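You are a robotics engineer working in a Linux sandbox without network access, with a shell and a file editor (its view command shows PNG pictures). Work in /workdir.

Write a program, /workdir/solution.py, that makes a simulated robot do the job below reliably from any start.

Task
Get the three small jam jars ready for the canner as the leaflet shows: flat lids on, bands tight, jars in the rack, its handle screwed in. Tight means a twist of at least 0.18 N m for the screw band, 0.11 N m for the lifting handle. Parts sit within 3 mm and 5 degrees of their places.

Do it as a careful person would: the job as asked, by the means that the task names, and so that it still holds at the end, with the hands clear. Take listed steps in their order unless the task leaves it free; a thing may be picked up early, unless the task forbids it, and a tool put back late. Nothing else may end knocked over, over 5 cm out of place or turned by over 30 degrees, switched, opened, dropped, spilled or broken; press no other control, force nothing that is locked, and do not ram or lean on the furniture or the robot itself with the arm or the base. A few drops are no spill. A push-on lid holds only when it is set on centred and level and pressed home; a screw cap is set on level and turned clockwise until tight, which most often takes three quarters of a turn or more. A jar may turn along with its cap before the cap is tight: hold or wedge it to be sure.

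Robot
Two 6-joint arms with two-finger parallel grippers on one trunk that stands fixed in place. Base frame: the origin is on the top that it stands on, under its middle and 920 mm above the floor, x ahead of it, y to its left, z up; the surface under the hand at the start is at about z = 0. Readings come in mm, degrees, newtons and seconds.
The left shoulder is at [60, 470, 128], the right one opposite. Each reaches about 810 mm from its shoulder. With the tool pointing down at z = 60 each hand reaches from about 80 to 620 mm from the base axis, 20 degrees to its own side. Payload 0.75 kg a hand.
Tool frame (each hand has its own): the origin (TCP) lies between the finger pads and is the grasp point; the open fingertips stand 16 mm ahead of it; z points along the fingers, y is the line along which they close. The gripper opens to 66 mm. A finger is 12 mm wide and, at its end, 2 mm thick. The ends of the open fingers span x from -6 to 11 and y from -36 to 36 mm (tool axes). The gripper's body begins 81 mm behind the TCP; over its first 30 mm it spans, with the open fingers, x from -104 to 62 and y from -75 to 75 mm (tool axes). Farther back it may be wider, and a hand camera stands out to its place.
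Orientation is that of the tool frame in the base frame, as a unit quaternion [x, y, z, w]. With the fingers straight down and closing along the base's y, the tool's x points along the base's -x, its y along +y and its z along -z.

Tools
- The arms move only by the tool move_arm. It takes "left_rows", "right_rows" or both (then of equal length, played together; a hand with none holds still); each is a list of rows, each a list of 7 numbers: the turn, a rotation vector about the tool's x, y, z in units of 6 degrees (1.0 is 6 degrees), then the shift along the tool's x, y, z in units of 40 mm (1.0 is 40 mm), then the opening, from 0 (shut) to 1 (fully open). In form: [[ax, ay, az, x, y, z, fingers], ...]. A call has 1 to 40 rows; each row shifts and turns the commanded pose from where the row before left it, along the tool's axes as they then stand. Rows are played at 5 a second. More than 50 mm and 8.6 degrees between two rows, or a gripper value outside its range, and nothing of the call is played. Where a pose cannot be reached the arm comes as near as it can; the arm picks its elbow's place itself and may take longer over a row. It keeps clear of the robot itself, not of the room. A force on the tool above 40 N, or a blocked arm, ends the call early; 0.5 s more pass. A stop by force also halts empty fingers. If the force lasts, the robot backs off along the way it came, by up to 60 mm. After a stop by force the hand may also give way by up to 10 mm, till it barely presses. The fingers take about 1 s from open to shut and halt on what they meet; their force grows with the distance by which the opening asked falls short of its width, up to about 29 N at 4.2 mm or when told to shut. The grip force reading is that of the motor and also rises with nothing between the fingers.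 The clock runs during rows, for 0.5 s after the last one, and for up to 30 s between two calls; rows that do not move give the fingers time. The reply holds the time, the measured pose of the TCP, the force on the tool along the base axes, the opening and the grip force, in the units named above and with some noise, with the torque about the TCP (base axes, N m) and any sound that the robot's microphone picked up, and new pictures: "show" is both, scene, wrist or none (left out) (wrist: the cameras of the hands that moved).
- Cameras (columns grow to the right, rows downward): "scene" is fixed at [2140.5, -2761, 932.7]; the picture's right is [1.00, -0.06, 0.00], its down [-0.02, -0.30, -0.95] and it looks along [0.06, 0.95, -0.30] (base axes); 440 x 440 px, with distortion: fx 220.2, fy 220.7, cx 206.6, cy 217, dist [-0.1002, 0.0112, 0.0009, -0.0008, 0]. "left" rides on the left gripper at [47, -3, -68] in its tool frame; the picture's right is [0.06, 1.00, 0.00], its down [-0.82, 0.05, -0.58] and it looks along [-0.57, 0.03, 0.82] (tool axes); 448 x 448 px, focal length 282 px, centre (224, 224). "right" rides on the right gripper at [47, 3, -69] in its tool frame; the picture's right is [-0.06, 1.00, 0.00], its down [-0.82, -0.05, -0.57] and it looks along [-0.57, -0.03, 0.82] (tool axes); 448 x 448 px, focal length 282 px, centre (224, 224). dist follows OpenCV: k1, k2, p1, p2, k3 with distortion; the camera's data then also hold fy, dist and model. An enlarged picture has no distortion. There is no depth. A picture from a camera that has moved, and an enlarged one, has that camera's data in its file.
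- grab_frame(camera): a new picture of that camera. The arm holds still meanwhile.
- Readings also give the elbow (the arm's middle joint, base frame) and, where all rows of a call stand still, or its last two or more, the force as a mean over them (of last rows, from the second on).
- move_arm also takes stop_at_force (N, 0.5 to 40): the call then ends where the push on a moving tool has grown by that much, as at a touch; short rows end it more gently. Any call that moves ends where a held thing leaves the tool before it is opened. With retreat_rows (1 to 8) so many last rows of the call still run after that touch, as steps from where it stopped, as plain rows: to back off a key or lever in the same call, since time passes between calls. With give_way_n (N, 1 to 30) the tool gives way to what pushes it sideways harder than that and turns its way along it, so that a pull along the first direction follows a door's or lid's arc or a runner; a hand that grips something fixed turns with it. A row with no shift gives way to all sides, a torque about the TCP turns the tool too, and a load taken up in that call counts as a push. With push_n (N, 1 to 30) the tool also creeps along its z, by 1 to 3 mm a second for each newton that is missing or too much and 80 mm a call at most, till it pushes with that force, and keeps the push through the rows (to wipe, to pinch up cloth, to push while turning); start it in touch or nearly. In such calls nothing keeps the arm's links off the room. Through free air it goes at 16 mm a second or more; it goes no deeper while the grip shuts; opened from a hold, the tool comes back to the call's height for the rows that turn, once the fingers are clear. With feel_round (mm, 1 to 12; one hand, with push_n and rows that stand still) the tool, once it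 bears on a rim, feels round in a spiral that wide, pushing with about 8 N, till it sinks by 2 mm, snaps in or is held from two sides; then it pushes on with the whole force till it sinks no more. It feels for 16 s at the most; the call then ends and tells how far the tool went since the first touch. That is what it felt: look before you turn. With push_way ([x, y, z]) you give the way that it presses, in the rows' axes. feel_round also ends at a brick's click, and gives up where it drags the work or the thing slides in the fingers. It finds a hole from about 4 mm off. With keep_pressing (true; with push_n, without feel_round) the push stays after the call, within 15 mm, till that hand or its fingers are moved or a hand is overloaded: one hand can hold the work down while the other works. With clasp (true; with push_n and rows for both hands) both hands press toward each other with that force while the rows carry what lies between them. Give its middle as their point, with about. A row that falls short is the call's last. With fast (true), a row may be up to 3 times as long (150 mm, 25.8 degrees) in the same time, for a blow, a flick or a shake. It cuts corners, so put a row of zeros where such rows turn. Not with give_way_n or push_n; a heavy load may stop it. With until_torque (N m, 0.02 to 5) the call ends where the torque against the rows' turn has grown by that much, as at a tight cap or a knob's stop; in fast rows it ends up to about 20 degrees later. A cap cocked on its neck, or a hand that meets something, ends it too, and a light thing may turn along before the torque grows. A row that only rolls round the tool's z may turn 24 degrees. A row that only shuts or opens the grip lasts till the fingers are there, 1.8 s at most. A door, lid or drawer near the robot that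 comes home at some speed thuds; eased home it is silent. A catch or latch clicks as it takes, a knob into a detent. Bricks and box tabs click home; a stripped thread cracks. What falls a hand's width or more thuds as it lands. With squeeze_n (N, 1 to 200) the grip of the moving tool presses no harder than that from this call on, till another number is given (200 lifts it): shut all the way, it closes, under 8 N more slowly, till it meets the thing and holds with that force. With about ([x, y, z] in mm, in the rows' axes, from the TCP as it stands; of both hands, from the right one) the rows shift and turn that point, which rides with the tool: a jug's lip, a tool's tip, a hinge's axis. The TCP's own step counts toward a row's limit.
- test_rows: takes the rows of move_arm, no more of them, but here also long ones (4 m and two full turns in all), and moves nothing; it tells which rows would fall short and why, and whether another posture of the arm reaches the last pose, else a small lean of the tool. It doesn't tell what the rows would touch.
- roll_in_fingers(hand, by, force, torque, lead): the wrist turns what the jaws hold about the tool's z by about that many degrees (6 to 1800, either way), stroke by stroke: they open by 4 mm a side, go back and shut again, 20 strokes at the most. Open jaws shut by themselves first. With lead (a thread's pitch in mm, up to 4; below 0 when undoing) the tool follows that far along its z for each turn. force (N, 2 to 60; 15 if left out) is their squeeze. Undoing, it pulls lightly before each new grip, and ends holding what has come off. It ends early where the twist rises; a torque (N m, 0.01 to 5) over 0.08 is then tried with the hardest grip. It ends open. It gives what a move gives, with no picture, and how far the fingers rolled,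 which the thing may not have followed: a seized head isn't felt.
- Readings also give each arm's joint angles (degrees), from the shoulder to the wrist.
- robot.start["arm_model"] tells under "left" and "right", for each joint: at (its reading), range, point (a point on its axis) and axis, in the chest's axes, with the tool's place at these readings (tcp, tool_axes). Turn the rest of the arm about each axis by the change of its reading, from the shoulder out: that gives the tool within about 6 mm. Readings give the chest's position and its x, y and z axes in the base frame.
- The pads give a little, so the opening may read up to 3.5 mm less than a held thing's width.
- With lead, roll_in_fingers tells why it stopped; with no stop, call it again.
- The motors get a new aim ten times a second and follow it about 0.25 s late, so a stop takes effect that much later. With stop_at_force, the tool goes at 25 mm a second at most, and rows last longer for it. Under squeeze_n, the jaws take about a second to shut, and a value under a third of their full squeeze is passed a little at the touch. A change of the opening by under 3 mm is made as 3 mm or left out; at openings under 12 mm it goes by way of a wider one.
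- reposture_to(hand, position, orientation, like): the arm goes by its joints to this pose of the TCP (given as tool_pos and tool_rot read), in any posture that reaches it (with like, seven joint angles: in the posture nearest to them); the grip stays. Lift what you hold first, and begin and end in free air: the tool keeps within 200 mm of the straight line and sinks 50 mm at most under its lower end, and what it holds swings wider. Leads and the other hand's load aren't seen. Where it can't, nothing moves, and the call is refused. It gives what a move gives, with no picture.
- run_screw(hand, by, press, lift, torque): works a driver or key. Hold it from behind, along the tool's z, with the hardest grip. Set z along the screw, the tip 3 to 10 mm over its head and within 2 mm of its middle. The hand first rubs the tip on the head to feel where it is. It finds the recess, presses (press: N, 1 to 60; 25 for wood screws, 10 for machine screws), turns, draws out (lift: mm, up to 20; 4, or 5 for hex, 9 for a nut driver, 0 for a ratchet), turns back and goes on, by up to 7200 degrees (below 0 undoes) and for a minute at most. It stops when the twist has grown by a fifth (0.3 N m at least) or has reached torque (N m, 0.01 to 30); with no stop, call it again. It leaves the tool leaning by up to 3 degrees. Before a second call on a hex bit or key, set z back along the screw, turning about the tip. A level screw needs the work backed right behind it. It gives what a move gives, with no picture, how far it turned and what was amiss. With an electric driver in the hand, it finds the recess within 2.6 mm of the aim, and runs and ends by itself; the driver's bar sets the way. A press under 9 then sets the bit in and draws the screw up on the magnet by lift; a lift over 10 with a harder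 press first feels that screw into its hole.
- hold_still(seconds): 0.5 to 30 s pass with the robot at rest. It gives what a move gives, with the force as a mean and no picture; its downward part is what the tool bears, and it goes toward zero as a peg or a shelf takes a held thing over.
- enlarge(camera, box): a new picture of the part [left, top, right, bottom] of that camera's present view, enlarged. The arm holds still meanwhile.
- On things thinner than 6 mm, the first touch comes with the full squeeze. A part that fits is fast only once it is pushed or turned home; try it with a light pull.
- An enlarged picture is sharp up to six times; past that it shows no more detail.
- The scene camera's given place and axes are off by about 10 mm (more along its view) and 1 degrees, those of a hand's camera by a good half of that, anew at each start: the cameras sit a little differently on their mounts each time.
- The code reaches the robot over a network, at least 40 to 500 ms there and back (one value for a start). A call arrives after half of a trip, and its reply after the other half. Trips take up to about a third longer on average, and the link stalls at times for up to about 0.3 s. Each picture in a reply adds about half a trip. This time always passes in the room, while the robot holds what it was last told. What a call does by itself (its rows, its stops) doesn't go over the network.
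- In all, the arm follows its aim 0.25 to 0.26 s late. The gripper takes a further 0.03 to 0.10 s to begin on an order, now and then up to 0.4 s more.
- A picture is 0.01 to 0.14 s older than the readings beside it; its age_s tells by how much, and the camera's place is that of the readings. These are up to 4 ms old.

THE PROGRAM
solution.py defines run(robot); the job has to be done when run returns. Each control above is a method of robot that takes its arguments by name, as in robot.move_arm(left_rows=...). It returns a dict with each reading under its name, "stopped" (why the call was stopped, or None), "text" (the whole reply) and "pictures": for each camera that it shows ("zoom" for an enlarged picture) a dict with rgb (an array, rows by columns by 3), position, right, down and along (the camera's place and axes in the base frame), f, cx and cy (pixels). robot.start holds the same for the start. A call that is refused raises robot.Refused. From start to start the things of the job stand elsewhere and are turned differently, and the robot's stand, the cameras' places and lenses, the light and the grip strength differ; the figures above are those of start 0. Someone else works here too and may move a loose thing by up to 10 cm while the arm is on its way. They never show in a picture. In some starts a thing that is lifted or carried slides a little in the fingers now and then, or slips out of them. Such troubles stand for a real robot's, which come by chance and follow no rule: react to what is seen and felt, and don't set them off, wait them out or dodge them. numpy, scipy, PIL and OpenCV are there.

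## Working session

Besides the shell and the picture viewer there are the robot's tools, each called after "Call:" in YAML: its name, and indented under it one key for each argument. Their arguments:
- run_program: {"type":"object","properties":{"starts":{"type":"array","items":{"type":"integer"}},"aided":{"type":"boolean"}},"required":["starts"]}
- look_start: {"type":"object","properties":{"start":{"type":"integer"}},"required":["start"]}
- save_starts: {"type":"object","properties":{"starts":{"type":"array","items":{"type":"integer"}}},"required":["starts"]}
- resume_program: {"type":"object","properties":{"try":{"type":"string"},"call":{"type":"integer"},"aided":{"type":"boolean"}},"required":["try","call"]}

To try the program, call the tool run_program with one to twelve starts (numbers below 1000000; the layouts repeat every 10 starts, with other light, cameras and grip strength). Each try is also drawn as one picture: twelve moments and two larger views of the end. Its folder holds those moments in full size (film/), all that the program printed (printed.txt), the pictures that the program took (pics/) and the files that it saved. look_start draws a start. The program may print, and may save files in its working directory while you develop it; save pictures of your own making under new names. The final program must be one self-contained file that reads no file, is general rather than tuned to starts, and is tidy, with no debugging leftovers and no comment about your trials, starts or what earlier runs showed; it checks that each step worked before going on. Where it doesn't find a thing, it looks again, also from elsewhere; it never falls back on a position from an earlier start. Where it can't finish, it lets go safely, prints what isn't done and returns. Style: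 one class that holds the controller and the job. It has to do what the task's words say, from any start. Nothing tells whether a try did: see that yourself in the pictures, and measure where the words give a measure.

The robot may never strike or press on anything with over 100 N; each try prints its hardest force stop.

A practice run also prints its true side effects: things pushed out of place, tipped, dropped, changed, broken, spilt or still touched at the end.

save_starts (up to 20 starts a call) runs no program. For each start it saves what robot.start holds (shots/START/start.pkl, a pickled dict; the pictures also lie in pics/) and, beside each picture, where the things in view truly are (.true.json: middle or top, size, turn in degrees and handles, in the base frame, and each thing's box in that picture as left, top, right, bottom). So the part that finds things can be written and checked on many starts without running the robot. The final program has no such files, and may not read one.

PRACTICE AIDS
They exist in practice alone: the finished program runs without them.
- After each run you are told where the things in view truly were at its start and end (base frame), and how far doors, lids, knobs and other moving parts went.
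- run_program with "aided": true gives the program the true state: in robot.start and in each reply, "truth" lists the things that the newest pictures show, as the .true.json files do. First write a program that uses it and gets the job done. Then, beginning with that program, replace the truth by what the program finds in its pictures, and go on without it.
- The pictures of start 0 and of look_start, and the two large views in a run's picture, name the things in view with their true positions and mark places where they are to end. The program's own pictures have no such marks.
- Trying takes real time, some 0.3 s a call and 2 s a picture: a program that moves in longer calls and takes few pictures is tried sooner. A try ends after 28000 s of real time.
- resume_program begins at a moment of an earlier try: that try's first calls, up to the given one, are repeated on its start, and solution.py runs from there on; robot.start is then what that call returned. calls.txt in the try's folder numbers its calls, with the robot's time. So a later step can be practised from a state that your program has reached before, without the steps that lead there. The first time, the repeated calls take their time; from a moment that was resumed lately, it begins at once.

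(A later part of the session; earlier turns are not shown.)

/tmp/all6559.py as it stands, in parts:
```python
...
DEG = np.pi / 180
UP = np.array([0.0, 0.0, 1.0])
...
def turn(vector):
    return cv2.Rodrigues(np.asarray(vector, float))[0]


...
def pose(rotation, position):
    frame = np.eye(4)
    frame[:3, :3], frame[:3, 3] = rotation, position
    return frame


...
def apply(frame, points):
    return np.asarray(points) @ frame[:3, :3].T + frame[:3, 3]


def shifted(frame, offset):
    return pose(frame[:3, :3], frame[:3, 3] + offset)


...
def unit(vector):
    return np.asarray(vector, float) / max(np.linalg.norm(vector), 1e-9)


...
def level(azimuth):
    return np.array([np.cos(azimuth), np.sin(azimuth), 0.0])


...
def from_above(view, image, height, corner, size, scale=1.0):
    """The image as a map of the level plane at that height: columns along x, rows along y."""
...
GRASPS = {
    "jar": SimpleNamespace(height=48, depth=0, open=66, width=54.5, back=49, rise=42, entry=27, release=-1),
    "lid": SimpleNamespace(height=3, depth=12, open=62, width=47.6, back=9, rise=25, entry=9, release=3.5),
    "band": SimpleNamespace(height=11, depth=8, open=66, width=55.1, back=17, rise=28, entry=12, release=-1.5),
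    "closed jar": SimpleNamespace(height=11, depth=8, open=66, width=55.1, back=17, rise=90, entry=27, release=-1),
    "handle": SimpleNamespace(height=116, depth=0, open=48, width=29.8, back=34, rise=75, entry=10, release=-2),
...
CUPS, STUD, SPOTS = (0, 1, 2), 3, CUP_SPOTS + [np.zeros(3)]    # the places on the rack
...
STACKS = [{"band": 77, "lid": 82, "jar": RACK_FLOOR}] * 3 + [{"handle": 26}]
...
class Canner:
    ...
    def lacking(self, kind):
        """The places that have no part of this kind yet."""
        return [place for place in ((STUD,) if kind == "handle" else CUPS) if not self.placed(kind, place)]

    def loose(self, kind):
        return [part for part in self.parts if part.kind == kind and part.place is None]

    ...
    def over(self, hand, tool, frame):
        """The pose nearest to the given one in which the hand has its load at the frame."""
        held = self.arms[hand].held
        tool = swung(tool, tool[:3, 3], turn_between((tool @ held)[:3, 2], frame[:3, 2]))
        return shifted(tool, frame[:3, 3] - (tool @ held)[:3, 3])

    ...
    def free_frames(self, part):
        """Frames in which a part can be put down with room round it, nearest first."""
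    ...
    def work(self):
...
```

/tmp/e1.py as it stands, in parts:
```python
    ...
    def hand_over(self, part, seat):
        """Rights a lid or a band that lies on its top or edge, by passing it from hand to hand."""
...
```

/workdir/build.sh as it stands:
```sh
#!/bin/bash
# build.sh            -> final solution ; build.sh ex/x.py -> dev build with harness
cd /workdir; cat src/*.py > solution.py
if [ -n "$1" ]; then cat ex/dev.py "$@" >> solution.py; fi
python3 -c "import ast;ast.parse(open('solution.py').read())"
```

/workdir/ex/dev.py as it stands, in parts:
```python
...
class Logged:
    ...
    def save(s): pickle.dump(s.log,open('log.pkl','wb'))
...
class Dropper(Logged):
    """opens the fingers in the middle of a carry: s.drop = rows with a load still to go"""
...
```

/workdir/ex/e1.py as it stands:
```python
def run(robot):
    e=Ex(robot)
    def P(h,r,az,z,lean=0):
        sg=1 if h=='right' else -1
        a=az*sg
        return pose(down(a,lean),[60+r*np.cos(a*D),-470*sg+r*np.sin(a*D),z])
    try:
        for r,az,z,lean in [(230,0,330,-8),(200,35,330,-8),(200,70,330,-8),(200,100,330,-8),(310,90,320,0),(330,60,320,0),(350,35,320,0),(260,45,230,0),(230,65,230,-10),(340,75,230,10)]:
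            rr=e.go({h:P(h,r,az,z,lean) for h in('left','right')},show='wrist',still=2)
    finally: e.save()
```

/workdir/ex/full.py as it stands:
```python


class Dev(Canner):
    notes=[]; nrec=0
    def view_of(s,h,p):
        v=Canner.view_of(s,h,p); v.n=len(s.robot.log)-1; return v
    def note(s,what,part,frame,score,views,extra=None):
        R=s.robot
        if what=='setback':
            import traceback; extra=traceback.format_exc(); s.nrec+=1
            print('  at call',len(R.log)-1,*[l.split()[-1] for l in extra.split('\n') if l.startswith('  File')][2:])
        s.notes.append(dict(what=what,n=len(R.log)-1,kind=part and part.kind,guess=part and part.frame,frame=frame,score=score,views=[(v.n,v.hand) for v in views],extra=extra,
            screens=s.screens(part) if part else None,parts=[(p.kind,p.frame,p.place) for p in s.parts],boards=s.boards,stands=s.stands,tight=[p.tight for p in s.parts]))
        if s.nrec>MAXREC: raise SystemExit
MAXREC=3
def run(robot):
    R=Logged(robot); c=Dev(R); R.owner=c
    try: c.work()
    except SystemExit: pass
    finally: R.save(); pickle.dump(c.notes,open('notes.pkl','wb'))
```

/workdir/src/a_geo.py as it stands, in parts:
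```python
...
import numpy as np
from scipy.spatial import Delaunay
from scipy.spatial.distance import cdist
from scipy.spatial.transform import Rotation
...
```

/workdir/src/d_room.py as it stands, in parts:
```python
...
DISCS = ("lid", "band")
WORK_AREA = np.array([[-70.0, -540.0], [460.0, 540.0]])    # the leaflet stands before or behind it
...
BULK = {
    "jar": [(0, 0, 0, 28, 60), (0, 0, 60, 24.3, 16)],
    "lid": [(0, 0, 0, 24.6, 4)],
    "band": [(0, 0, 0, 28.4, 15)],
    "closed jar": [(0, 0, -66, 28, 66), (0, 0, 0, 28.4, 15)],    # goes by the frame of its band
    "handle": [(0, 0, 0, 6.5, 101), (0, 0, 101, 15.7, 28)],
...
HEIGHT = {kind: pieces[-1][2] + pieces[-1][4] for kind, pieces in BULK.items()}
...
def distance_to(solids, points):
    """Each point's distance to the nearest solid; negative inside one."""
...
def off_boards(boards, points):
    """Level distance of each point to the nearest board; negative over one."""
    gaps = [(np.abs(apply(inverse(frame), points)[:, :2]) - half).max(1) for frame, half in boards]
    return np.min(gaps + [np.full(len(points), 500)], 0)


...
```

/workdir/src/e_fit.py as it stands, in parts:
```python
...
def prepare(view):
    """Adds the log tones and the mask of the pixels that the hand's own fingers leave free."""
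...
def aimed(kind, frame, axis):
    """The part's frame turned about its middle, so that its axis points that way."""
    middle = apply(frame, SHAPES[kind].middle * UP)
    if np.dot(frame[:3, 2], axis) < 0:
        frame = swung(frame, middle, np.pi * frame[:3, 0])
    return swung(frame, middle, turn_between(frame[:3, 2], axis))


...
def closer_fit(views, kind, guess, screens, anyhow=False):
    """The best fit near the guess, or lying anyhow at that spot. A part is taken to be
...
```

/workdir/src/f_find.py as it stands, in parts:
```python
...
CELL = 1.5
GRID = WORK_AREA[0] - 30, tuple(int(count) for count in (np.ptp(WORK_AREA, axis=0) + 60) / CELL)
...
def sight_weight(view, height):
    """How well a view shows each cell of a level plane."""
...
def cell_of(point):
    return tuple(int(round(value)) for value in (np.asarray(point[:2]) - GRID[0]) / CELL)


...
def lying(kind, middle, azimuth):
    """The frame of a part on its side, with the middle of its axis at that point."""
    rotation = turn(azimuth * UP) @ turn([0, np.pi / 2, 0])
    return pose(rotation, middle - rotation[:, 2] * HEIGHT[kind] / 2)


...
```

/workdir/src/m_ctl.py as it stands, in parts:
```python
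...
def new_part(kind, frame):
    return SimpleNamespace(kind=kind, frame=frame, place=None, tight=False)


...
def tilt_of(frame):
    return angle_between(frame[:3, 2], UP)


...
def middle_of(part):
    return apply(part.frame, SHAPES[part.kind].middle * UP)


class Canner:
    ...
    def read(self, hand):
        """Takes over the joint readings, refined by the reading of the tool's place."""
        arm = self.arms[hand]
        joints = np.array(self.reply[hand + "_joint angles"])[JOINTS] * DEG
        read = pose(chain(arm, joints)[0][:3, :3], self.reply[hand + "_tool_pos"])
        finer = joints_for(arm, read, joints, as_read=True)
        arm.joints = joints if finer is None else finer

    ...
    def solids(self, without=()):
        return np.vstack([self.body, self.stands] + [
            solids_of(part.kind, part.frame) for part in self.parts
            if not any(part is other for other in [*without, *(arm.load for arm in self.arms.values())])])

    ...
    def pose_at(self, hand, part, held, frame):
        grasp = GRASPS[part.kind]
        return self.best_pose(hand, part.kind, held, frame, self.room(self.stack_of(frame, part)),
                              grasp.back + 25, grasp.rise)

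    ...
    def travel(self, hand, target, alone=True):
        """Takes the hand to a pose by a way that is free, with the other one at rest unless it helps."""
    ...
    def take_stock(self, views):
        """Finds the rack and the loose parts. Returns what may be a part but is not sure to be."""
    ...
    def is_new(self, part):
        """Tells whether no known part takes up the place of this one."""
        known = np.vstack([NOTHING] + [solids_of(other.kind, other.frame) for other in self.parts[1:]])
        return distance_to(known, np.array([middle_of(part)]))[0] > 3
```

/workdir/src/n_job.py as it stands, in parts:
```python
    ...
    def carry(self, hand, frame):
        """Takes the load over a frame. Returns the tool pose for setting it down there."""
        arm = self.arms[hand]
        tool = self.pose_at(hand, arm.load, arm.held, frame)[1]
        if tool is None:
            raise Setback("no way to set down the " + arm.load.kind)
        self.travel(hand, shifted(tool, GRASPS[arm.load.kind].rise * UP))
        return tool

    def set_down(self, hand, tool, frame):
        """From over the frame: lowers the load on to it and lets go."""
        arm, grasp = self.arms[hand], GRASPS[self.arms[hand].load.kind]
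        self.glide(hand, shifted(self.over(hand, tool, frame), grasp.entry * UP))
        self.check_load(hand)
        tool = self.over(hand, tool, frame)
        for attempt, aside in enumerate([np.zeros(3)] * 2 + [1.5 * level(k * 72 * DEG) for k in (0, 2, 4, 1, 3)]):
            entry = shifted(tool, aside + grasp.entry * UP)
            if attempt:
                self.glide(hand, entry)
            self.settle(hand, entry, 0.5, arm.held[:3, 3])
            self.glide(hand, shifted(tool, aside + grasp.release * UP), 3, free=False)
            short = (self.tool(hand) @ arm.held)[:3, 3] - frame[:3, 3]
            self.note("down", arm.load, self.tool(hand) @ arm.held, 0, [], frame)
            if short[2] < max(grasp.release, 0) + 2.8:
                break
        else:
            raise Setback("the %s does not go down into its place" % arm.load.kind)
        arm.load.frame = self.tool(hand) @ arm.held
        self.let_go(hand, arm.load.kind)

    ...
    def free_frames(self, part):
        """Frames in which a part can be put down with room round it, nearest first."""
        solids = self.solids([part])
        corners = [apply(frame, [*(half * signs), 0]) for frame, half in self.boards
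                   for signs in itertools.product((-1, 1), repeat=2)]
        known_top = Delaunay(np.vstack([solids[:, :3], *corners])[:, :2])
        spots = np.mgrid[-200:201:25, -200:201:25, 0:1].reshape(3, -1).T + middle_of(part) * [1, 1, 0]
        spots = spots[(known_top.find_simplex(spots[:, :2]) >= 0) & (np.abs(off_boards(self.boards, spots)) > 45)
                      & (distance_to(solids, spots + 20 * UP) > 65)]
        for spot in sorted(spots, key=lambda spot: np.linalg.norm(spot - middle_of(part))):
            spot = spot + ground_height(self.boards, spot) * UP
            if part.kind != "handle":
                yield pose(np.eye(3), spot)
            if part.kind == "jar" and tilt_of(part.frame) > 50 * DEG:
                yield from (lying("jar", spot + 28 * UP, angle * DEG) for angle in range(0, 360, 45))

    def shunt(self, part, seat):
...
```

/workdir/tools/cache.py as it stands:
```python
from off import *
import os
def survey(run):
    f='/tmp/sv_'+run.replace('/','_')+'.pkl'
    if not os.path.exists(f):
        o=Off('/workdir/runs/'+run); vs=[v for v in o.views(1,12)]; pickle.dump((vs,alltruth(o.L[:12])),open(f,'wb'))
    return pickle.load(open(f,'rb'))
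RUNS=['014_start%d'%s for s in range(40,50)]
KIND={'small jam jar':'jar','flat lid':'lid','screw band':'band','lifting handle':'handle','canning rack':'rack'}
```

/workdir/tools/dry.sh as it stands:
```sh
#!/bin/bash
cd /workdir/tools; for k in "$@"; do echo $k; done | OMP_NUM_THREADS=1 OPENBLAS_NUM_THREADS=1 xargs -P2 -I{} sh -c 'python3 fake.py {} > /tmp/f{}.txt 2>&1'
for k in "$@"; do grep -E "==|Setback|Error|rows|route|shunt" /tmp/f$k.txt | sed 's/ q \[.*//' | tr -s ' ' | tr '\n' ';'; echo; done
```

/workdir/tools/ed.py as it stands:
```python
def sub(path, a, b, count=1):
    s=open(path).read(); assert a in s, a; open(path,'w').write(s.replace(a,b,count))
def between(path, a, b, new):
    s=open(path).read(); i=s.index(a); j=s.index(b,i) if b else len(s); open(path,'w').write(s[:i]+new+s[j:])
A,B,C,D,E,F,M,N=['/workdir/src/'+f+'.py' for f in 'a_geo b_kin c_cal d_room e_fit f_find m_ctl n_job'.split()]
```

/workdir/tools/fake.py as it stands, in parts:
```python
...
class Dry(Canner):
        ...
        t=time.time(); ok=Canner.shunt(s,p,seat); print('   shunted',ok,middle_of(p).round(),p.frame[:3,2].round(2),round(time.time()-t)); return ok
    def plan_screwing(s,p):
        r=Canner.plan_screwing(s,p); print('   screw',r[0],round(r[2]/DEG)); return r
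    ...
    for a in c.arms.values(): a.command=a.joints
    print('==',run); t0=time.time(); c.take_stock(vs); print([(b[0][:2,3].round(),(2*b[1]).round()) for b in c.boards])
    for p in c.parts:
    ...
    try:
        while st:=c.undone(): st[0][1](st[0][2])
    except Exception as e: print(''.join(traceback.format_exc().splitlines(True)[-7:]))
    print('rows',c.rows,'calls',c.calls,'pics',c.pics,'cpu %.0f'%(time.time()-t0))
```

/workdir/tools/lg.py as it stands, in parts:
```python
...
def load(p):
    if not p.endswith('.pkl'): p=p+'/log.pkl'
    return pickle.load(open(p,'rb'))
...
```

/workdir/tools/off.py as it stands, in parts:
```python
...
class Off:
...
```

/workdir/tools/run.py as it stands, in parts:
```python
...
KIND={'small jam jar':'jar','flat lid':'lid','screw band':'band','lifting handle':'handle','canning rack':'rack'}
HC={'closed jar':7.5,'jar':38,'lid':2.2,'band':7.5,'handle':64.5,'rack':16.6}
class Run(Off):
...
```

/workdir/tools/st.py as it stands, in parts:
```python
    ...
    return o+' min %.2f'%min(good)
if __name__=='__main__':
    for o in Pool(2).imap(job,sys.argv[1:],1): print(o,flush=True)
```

```bash
cd /workdir/tools && PYTHONPATH=. python3 /tmp/e1.py && cd .. && ./build.sh && cat tools/off.py | head -40 && cd tools && OMP_NUM_THREADS=1 OPENBLAS_NUM_THREADS=1 python3 st.py 014_start4{0..9} 023_start5{2,3,4,8}
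```

```text
import sys; sys.path.insert(0,'/workdir/tools')
from lg import *
import glob
import os
_src=''.join(open(f).read() for f in sorted(glob.glob('/workdir/src/*.py'))); _f='/tmp/all%d.py'%os.getpid(); open(_f,'w').write(_src); exec(compile(_src,_f,'exec'),globals())
np.set_printoptions(precision=2,suppress=True,linewidth=170)
def pic(p):
    q=dict(p); q['rgb']=img(p)[...,::-1]; return q
class Off:
        s.L=L=load(path); st=dict(L[0]); st['pictures']={k:pic(p) for k,p in L[0]['pics'].items()}
        s.c=Canner(SimpleNamespace(start=st,Refused=Exception))
        e=[d['errors'] for d in L if 'errors' in d]
        if e:
            for h in HANDS: s.c.arms[h].errors=e[-1][h]
    def at(s,n):
        d=[x for x in s.L[:n+1] if 'left_tool_pos' in x][-1]; s.c.reply=d
        for h in HANDS: s.c.read(h)
    def view(s,n,h=None):
        d=s.L[n]; s.at(n)
        if 'zoom' in d['pics']: v=s.c.view_of(d['args']['camera'],pic(d['pics']['zoom']))
        else:
            h=h or list(d['pics'])[0]; v=s.c.view_of(h,pic(d['pics'][h]))
        v.n=n; return v
    def views(s,a=0,b=10**6):
        return [s.view(d['n'],h) for d in s.L if a<=d['n']<b for h in d['pics']]
def circ(c,axis,r,n=90):
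    axis=unit(axis); u=unit(np.cross(axis,[.3,1,.1])); w=np.cross(axis,u); t=np.arange(n)*2*np.pi/n
    return np.asarray(c)+r*(np.cos(t)[:,None]*u+np.sin(t)[:,None]*w)
def dots(im,v,P,col=(0,255,0),s=1):
    for p in project(v,P).reshape(-1,2):
        if np.abs(p).max()<5000: cv2.circle(im,(int(round((p[0]+.5)*s-.5)),int(round((p[1]+.5)*s-.5))),0 if s==1 else 1,col,-1)
def bgr(v,s=1): 
    im=np.ascontiguousarray(v.rgb[...,::-1]); return im if s==1 else cv2.resize(im,None,fx=s,fy=s,interpolation=cv2.INTER_CUBIC)
def show_fit(v,kind,F,s=1,txt=''):
    im=bgr(v,s); dots(im,v,outline(kind,F,v.camera[:3,3])[0],s=s); cv2.putText(im,txt,(3,14),0,.5,(0,255,255)); return im
def tilt(F): return F[:2,2]/DEG
def why(c,hand,part,lean,frame,step=30,lower=0):
    held=holding(part.kind,lean*DEG,lower); room=c.room(c.stack_of(frame,part)); a=c.arms[hand]; local=hand_points(GRASPS[part.kind].open); g=GRASPS[part.kind]
    print('why',hand,part.kind,lean,frame[:3,3],tilt(frame))
40 48s: min 0.56
41 57s: min 0.53
42 50s: MISS band [-12. 234.  16.] t17 doubtful[(0, 0.44)] min 0.50
43 61s: min 0.55
44 51s: min 0.57
45 53s: [band t15 as t166] min 0.53
46 43s: min 0.51
47 48s: min 0.56
48 60s: min 0.53
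49 61s: MISS jar [ 47. 190.  27.] t90 doubtful[(0, 0.48)] min 0.55
52 45s: EXTRA band [207. 302.   6.] t2 0.72 EXTRA lid [296. 322.   2.] t177 0.69 EXTRA band [ 29. 334.   8.] t1 0.68 EXTRA lid [168. -72.  85.] t1 0.67 EXTRA lid [ 97. -32.  84.] t1 0.60 EXTRA lid [167.  12.  77.] t168 0.52 min 9.00
53 55s: EXTRA lid [ 236. -110.   85.] t0 0.79 EXTRA lid [239. -27.  85.] t1 0.74 min 0.59
54 48s: EXTRA lid [318. -65.  85.] t0 0.68 EXTRA lid [247. -23.  85.] t1 0.66 min 0.56
58 54s: MISS jar [ 82. 325.  28.] t90 doubtful[(0, 0.49)] min 0.56
```

```bash
cd /workdir/tools && cat > ins.py <<'EOF'
# margins between hypotheses at places on the rack / twins for loose discs
from run import *
from multiprocessing import Pool
def job(a):
    r=Run(a); out=[]
    for i,n in enumerate(r.N):
        if n['what']!='locate' or n['kind']=='rack' or n['score']<.4: continue
        rack=n['parts'][0][1]; F=n['frame']; k=n['kind'].replace('closed jar','band')
        pl=[p for p in range(3) if np.linalg.norm(apply(rack,SPOTS[p])[:2]-F[:2,3])<8]
        vs=r.vs(n)
        if pl:
            sc={}
            for kk,h in STACKS[pl[0]].items():
                f,s=closer_fit(vs,kk,pose(np.eye(3),apply(rack,SPOTS[pl[0]]+h*UP)),n['screens']); sc[kk]=(s,tilt_of(f)/DEG)
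            out.append(('place',k,sc[k][0],max((v[0],kk,v[1]) for kk,v in sc.items() if kk!=k),sc[k][1]))
        elif k in DISCS:
            o=[d for d in DISCS if d!=k][0]; f,s=closer_fit(vs,k,n['guess'],n['screens']); g,t=closer_fit(vs,o,n['guess'],n['screens'])
            out.append(('loose',k,s,(t,o,tilt_of(g)/DEG),tilt_of(f)/DEG))
    return a,out
if __name__=='__main__':
    R={}
    for a,out in Pool(2).imap(job,sys.argv[1:],1):
        for w,k,s,o,t in out: R.setdefault((w,k),[]).append((s-o[0],s,o,t,a[-2:]))
    for key,v in R.items():
        v.sort(key=lambda x:x[0]); print(key,len(v),'min score %.2f'%min(x[1] for x in v),'flipped',sum(x[3]>90 for x in v),['%.2f vs %.2f %s t%d (%s)'%(x[1],*x[2],x[4]) for x in v[:3]])
EOF
time OMP_NUM_THREADS=1 OPENBLAS_NUM_THREADS=1 python3 ins.py 023_start5{0..9} 025_start6{0..9}
```

```text
('place', 'jar') 97 min score 0.53 flipped 0 ['0.56 vs 0.42 lid t179 (59)', '0.61 vs 0.44 lid t0 (55)', '0.59 vs 0.41 lid t179 (59)']
('loose', 'lid') 49 min score 0.51 flipped 1 ['0.56 vs 0.27 band t0 (52)', '0.51 vs 0.13 band t0 (64)', '0.52 vs 0.11 band t0 (62)']
('place', 'lid') 60 min score 0.48 flipped 0 ['0.48 vs 0.33 jar t0 (52)', '0.56 vs 0.35 jar t0 (52)', '0.55 vs 0.31 jar t0 (50)']
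('loose', 'band') 41 min score 0.44 flipped 0 ['0.44 vs 0.26 lid t17 (62)', '0.48 vs 0.28 lid t16 (50)', '0.53 vs 0.31 lid t0 (50)']
('place', 'band') 39 min score 0.57 flipped 0 ['0.60 vs 0.38 jar t0 (55)', '0.57 vs 0.35 jar t0 (57)', '0.60 vs 0.37 jar t0 (59)']
real	5m4.839s
user	9m40.599s
sys	0m4.838s
```

```bash
cd /workdir/tools && python3 - <<'EOF'
from ed import *
f='/workdir/tools/fake.py'
sub(f,"t0=time.time(); c.take_stock(vs); print(","""t0=time.time(); pk='/tmp/stock%s.pkl'%run
    if os.path.exists(pk): c.parts,c.boards,c.stands=pickle.load(open(pk,'rb')); c.rack=c.parts[0]
    else:
        D=c.take_stock(vs)
        for p in D:
            if len(c.loose(p.kind))<len(c.lacking(p.kind)) and c.is_new(p): c.parts.append(p)
        pickle.dump((c.parts,c.boards,c.stands),open(pk,'wb'))
    print(""")
sub(f,"    try:\n        while st","""    if os.environ.get('FLIP'):
        rng=np.random.default_rng(int(run)+int(os.environ['FLIP']))
        for k in DISCS:
            for j,p in enumerate(c.loose(k)[:2]):
                F=list(itertools.islice(c.free_frames(p),60)); F=F[rng.integers(len(F))]
                p.frame=pose(turn([np.pi,0,0]),F[:3,3]+HEIGHT[k]*UP) if j or k=='lid' else lying(k,F[:3,3]+28.4*UP,rng.uniform(0,6.3))
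                if j and k=='lid': p.frame=F
        p=c.loose('handle')[0]; F=list(itertools.islice(c.free_frames(new_part('lid',c.rack.frame)),30)); F=F[rng.integers(len(F))]
        az=rng.uniform(0,6.3); p.frame=aimed('handle',pose(np.eye(3),F[:3,3]+(15.7-112)*UP),unit(level(az)+0.08*UP))
    try:
        while st""")
sub(f,"    def plan_screwing","""    def hand_over(s,p,seat):
        t=time.time(); m=middle_of(p).round(); ok=Canner.hand_over(s,p,seat); print('   shunt over',ok,m,middle_of(p).round(),round(time.time()-t)); return ok
    def plan_screwing""")
EOF
time ./dry.sh 4{0..9}
```

```text
== 40;rows 3873 calls 281 pics 103 cpu 101;
== 41;rows 3804 calls 280 pics 103 cpu 107;
== 42;rows 3946 calls 281 pics 103 cpu 112;
== 43;rows 3964 calls 280 pics 103 cpu 122;
== 44;rows 3969 calls 280 pics 103 cpu 112;
== 45;rows 3949 calls 281 pics 103 cpu 116;
== 46; shunted True [ 205. -203. 37.] [ 0. 1. -0.] 4;rows 4239 calls 296 pics 107 cpu 114;
== 47;rows 3887 calls 281 pics 103 cpu 96;
== 48;rows 3917 calls 281 pics 103 cpu 107;
== 49; shunted True [ 42. 185. 27.] [1. 0. 0.] 3;rows 4129 calls 295 pics 107 cpu 123;
real	9m28.301s
user	18m4.209s
sys	0m11.597s
```

```bash
cd /workdir/tools && time FLIP=1 ./dry.sh 40 41 42 43 44 45; grep -h "pick.*handle" /tmp/f4[0-5].txt
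```

```text
== 40; raise Setback("no way to set down the " + arm.load.kind);off.Setback: no way to set down the lid;rows 878 calls 69 pics 29 cpu 17;
== 41; raise Setback("no way to set down the " + arm.load.kind);off.Setback: no way to set down the lid;rows 893 calls 70 pics 29 cpu 18;
== 42;ValueError: high <= 0;
== 43; raise Setback("no way to set down the " + arm.load.kind);off.Setback: no way to set down the lid;rows 899 calls 70 pics 29 cpu 19;
== 44; raise Setback("no way to set down the " + arm.load.kind);off.Setback: no way to set down the lid;rows 958 calls 69 pics 29 cpu 25;
== 45; raise Setback("no way to set down the " + arm.load.kind);off.Setback: no way to set down the lid;rows 924 calls 71 pics 29 cpu 20;
real	0m59.166s
user	1m42.280s
sys	0m0.696s
```

```bash
cd /workdir/tools && cat > top.py <<'EOF'
from cache import *
ims=[]
for run in sys.argv[1:]:
    vs,T=survey('014_start'+run); [prepare(v) for v in vs]
    tot=0;w=1e-6
    for v in vs:
        k=sight_weight(v,0)**3; tot=tot+k[...,None]*from_above(v,v.rgb.astype(np.float32),0,*GRID,CELL); w=w+k
    im=np.ascontiguousarray((tot/w[...,None]).astype(np.uint8)[...,::-1])
    o=Off('../runs/014_start'+run); c=o.c; c.parts,c.boards,c.stands=pickle.load(open('/tmp/stock%s.pkl'%run,'rb')); c.rack=c.parts[0]
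    for F in c.free_frames(c.loose('lid')[0]): cv2.circle(im,cell_of(F[:3,3]),3,(0,255,0),-1)
    ims.append(cv2.resize(im,None,fx=.7,fy=.7,interpolation=cv2.INTER_AREA))
cv2.imwrite('../v/a.png',np.vstack([np.hstack(ims[:5]),np.hstack(ims[5:])]))
EOF
python3 top.py 4{0..9}
```

```text
(no output)
```

View /workdir/v/a.png

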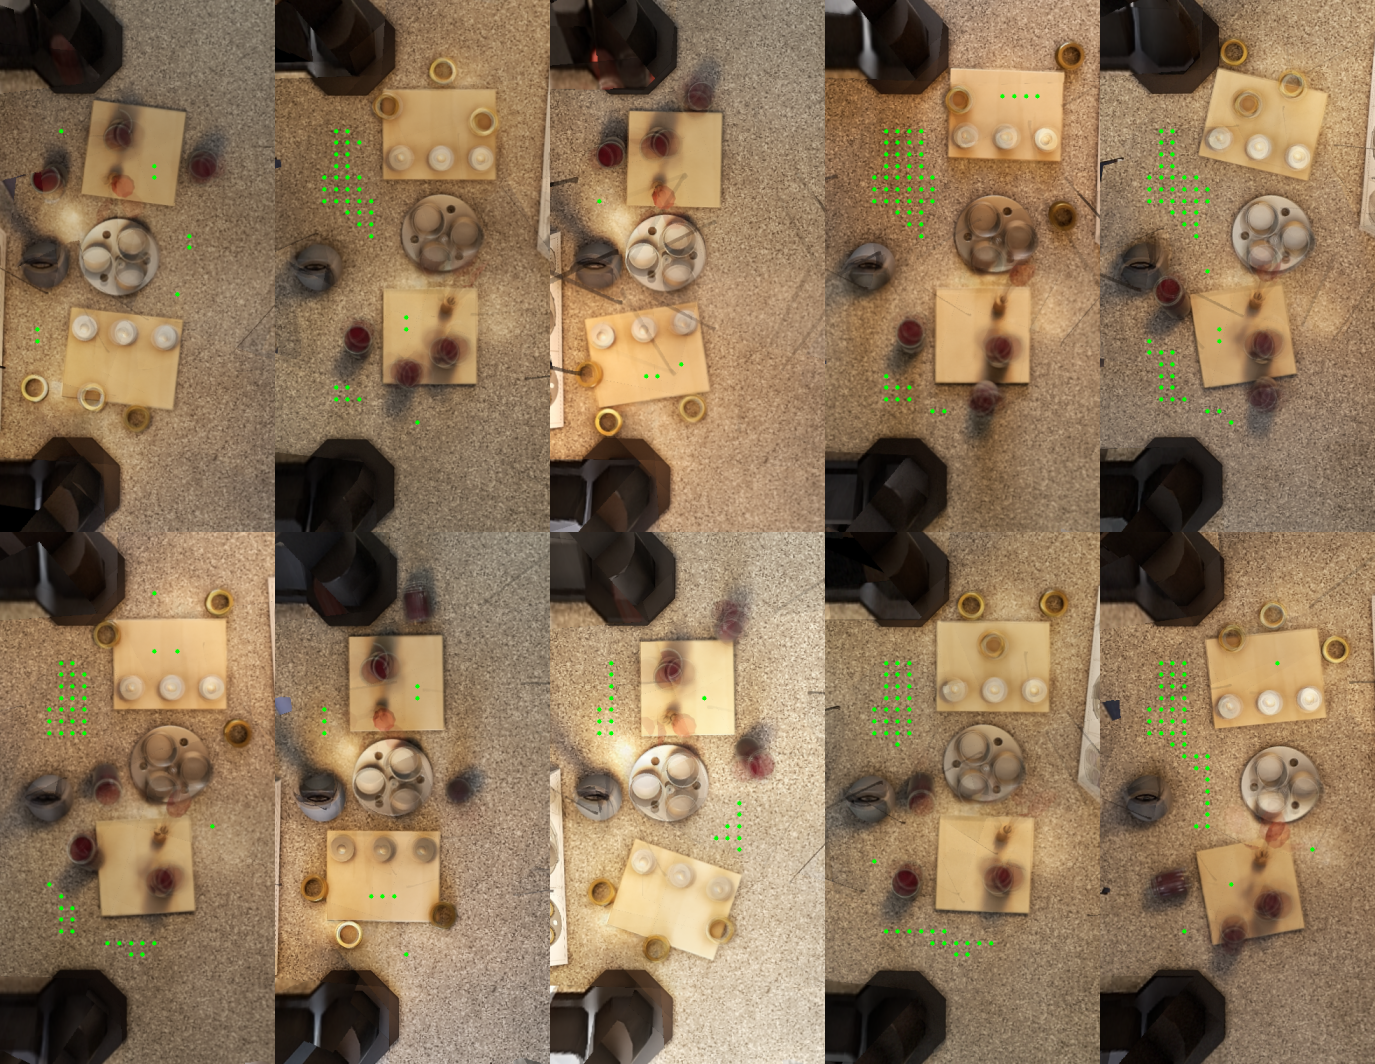

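```bash
cd /workdir/tools && python3 - <<'EOF'
from ed import *
between(N,'        solids = self.solids([part])\n        corners','        for spot in sorted(spots','''        spots = np.mgrid[(*(slice(low + 60, high - 60, 25) for low, high in WORK_AREA.T), slice(0, 1))].reshape(3, -1).T
        spots = spots[(np.abs(off_boards(self.boards, spots)) > 45)
                      & (distance_to(self.solids([part]), spots + 20 * UP) > 65)]
''')
sub(A,'from scipy.spatial import Delaunay\n','')
sub(N,'''        tool = self.pose_at(hand, arm.load, arm.held, frame)[1]
''','''        tool = self.pose_at(hand, arm.load, arm.held, shifted(frame, 1.5 * grasp.dip * UP))[1]
''')
sub(N,'''        arm = self.arms[hand]
        tool = self.pose_at(hand, arm.load''','''        arm, grasp = self.arms[hand], GRASPS[self.arms[hand].load.kind]
        tool = self.pose_at(hand, arm.load''')
sub(N,'''        self.travel(hand, shifted(tool, GRASPS[arm.load.kind].rise * UP))
''','''        self.travel(hand, shifted(self.over(hand, tool, frame), grasp.rise * UP))
''')
EOF
time FLIP=1 ./dry.sh 40 41 42 43 44 45; grep -h "pick.*handle" /tmp/f4[0-5].txt
```

```text
== 40; shunt over True [365. 20. 1.] [365. 20. 7.] 9; pick left lid [ 83. 140. 24.] lean 0 pick left lid [365. 20. 4.] lean 0 pick left lid [340. 420. 0.] lean 0 pick right band [ 385. -110. 28.] lean 90 shunt over True [ 392. -103. 28.] [340. -30. 9.] 5; pick right band [ 390. -330. 15.] lean 180 shunt over True [ 390. -330. 5.] [290. 70. 9.] 6;rows 4663 calls 352 pics 121 cpu 76;
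== 41; shunt over True [ 115. -130. 1.] [ 90. -105. 7.] 14; shunt over True [ 65. -280. 5.] [ 65. -105. 9.] 11; pick right band [ -15. -224. 28.] lean 90 route -1; shunt over True [ -8. -232. 28.] [ 15. 120. 9.] 52;rows 5151 calls 355 pics 121 cpu 128;
== 42; shunt over True [365. 120. 1.] [290. 45. 7.] 6; shunt over True [140. 220. 15.] [265. 70. 8.] 6; pick left band [283. 219. 28.] lean 90 shunt over True [292. 220. 28.] [365. 20. 8.] 3;rows 4775 calls 354 pics 121 cpu 64;
== 43; shunt over True [ 65. -105. 1.] [ 65. -105. 7.] 10; shunt over True [190. 120. 15.] [190. 95. 18.] 7; pick left band [371. 191. 28.] lean 90 shunt over True [363. 196. 28.] [90. 95. 8.] 28; shunted False [ 390. -155. 16.] [0.52 0.85 0.08] 0; raise Setback("the %s cannot be taken to its place" % kind);off.Setback: the handle cannot be taken to its place;rows 4597 calls 325 pics 110 cpu 79;
== 44; shunt over True [ -10. -130. 1.] [ 15. 120. 7.] 14; shunt over True [ 115. -105. 5.] [ 115. -105. 9.] 9; pick left band [364. 177. 28.] lean 90 shunt over True [365. 168. 28.] [ 390. -155. 8.] 4; shunted False [ -10. -230. 16.] [-0.99 -0.07 0.08] 1; raise Setback("the %s cannot be taken to its place" % kind);off.Setback: the handle cannot be taken to its place;rows 4460 calls 321 pics 110 cpu 73;
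== 45; pick right lid [ 15. -205. 4.] lean 180 shunt over True [ 15. -205. 1.] [ 65. -105. 7.] 11; shunt over True [390. 70. 5.] [115. -55. 9.] 6; pick right band [ 291. -462. 28.] lean 90 shunt over True [ 290. -453. 28.] [390. 20. 8.] 17; shunted False [390. 170. 16.] [ 0.92 -0.39 0.08] 0; raise Setback("the %s cannot be taken to its place" % kind);off.Setback: the handle cannot be taken to its place;rows 4466 calls 325 pics 110 cpu 66;
   pick left handle [299. 210.   7.] lean 65 q [ 54.  40.  56. -11. 102.   1.]
   pick left handle [297. -17.   7.] lean -65 q [  42.   35.   65.   26.   75. -111.]
   pick right handle [ 310. -146.   17.] lean -37 q [ 80. -20. 151. -68.  40. 108.]
real	4m34.834s
user	8m4.927s
sys	0m0.569s
```

```bash
cd /workdir/tools && python3 - <<'EOF'
from ed import *
sub(N,"(distance_to(self.solids([part]), spots + 20 * UP) > 65)]","(distance_to(self.solids([part]), spots + 20 * UP) > 55 + HEIGHT[part.kind] / 4)]")
sub(N,'''            if part.kind == "jar" and tilt_of(part.frame) > 50 * DEG:
                yield from (lying("jar", spot + 28 * UP, angle * DEG) for angle in range(0, 360, 45))
''','''            if part.kind not in DISCS and tilt_of(part.frame) > 50 * DEG:
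                radius = max(piece[3] for piece in BULK[part.kind])
                yield from (lying(part.kind, spot + radius * UP, angle * DEG) for angle in range(0, 360, 45))
''')
EOF
cat > ../ex/z2.py <<'EOF'
# full job with injected drops
class Drops(Dev):
    def take_load(s,hand,part,origin):
        Dev.take_load(s,hand,part,origin); k=part.kind
        if k in s.plan:
            s.plan[k]-=1
            if s.plan[k]<0: del s.plan[k]; s.robot.drop=int(s.rng.integers(3,{'lid':19,'band':25,'handle':30,'jar':30,'closed jar':22}[k]))
    def let_go(s,h,k): s.robot.drop=None; Dev.let_go(s,h,k)
    def recover(s): s.robot.drop=None; Dev.recover(s)
    def hand_over(s,p,seat): print('hand over',p.kind,middle_of(p).round(),round(tilt_of(p.frame)/DEG),len(s.robot.log)); return Dev.hand_over(s,p,seat)
    def shunt(s,p,seat): print('shunt',p.kind,middle_of(p).round(),round(tilt_of(p.frame)/DEG),len(s.robot.log)); return Dev.shunt(s,p,seat)
MAXREC=9
def run(robot):
    R=Dropper(robot); c=Drops(R); R.owner=c
    c.rng=rng=np.random.default_rng(int(abs(R.start['left_tool_pos'][0]*10+R.start['right_tool_pos'][1]*1000)))
    c.plan={k:int(rng.integers(3 if k!='handle' else 1)) for k,p in (('jar',.4),('lid',1),('band',1),('closed jar',.4),('handle',.6)) if rng.random()<p}
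    try: c.work()
    except SystemExit: pass
    finally: R.save(); pickle.dump(c.notes,open('notes.pkl','wb'))
EOF
time FLIP=1 ./dry.sh 43 45; cd ..; ./build.sh ex/full.py ex/z2.py
```

```text
== 43; shunt over True [ 90. -105. 1.] [90. 95. 7.] 9; pick right lid [ 199. -278. 24.] lean 0 pick right lid [90. 95. 4.] lean 0 pick right lid [ 265. -480. 0.] lean 0 pick left band [396. 41. 28.] lean 90 shunt over True [388. 46. 28.] [390. -5. 8.] 3; shunt over True [ 240. -355. 15.] [190. 95. 19.] 7;rows 5011 calls 355 pics 121 cpu 70;
== 45; pick right lid [ 40. -155. 4.] lean 180 shunt over True [ 40. -155. 1.] [ 65. -105. 7.] 12; shunt over True [365. 45. 5.] [390. -5. 9.] 8; pick right band [ 291. -462. 28.] lean 90 shunt over True [ 290. -453. 28.] [ 115. -105. 8.] 21;rows 4780 calls 350 pics 121 cpu 88;
real	1m28.775s
user	2m37.748s
sys	0m0.238s
```

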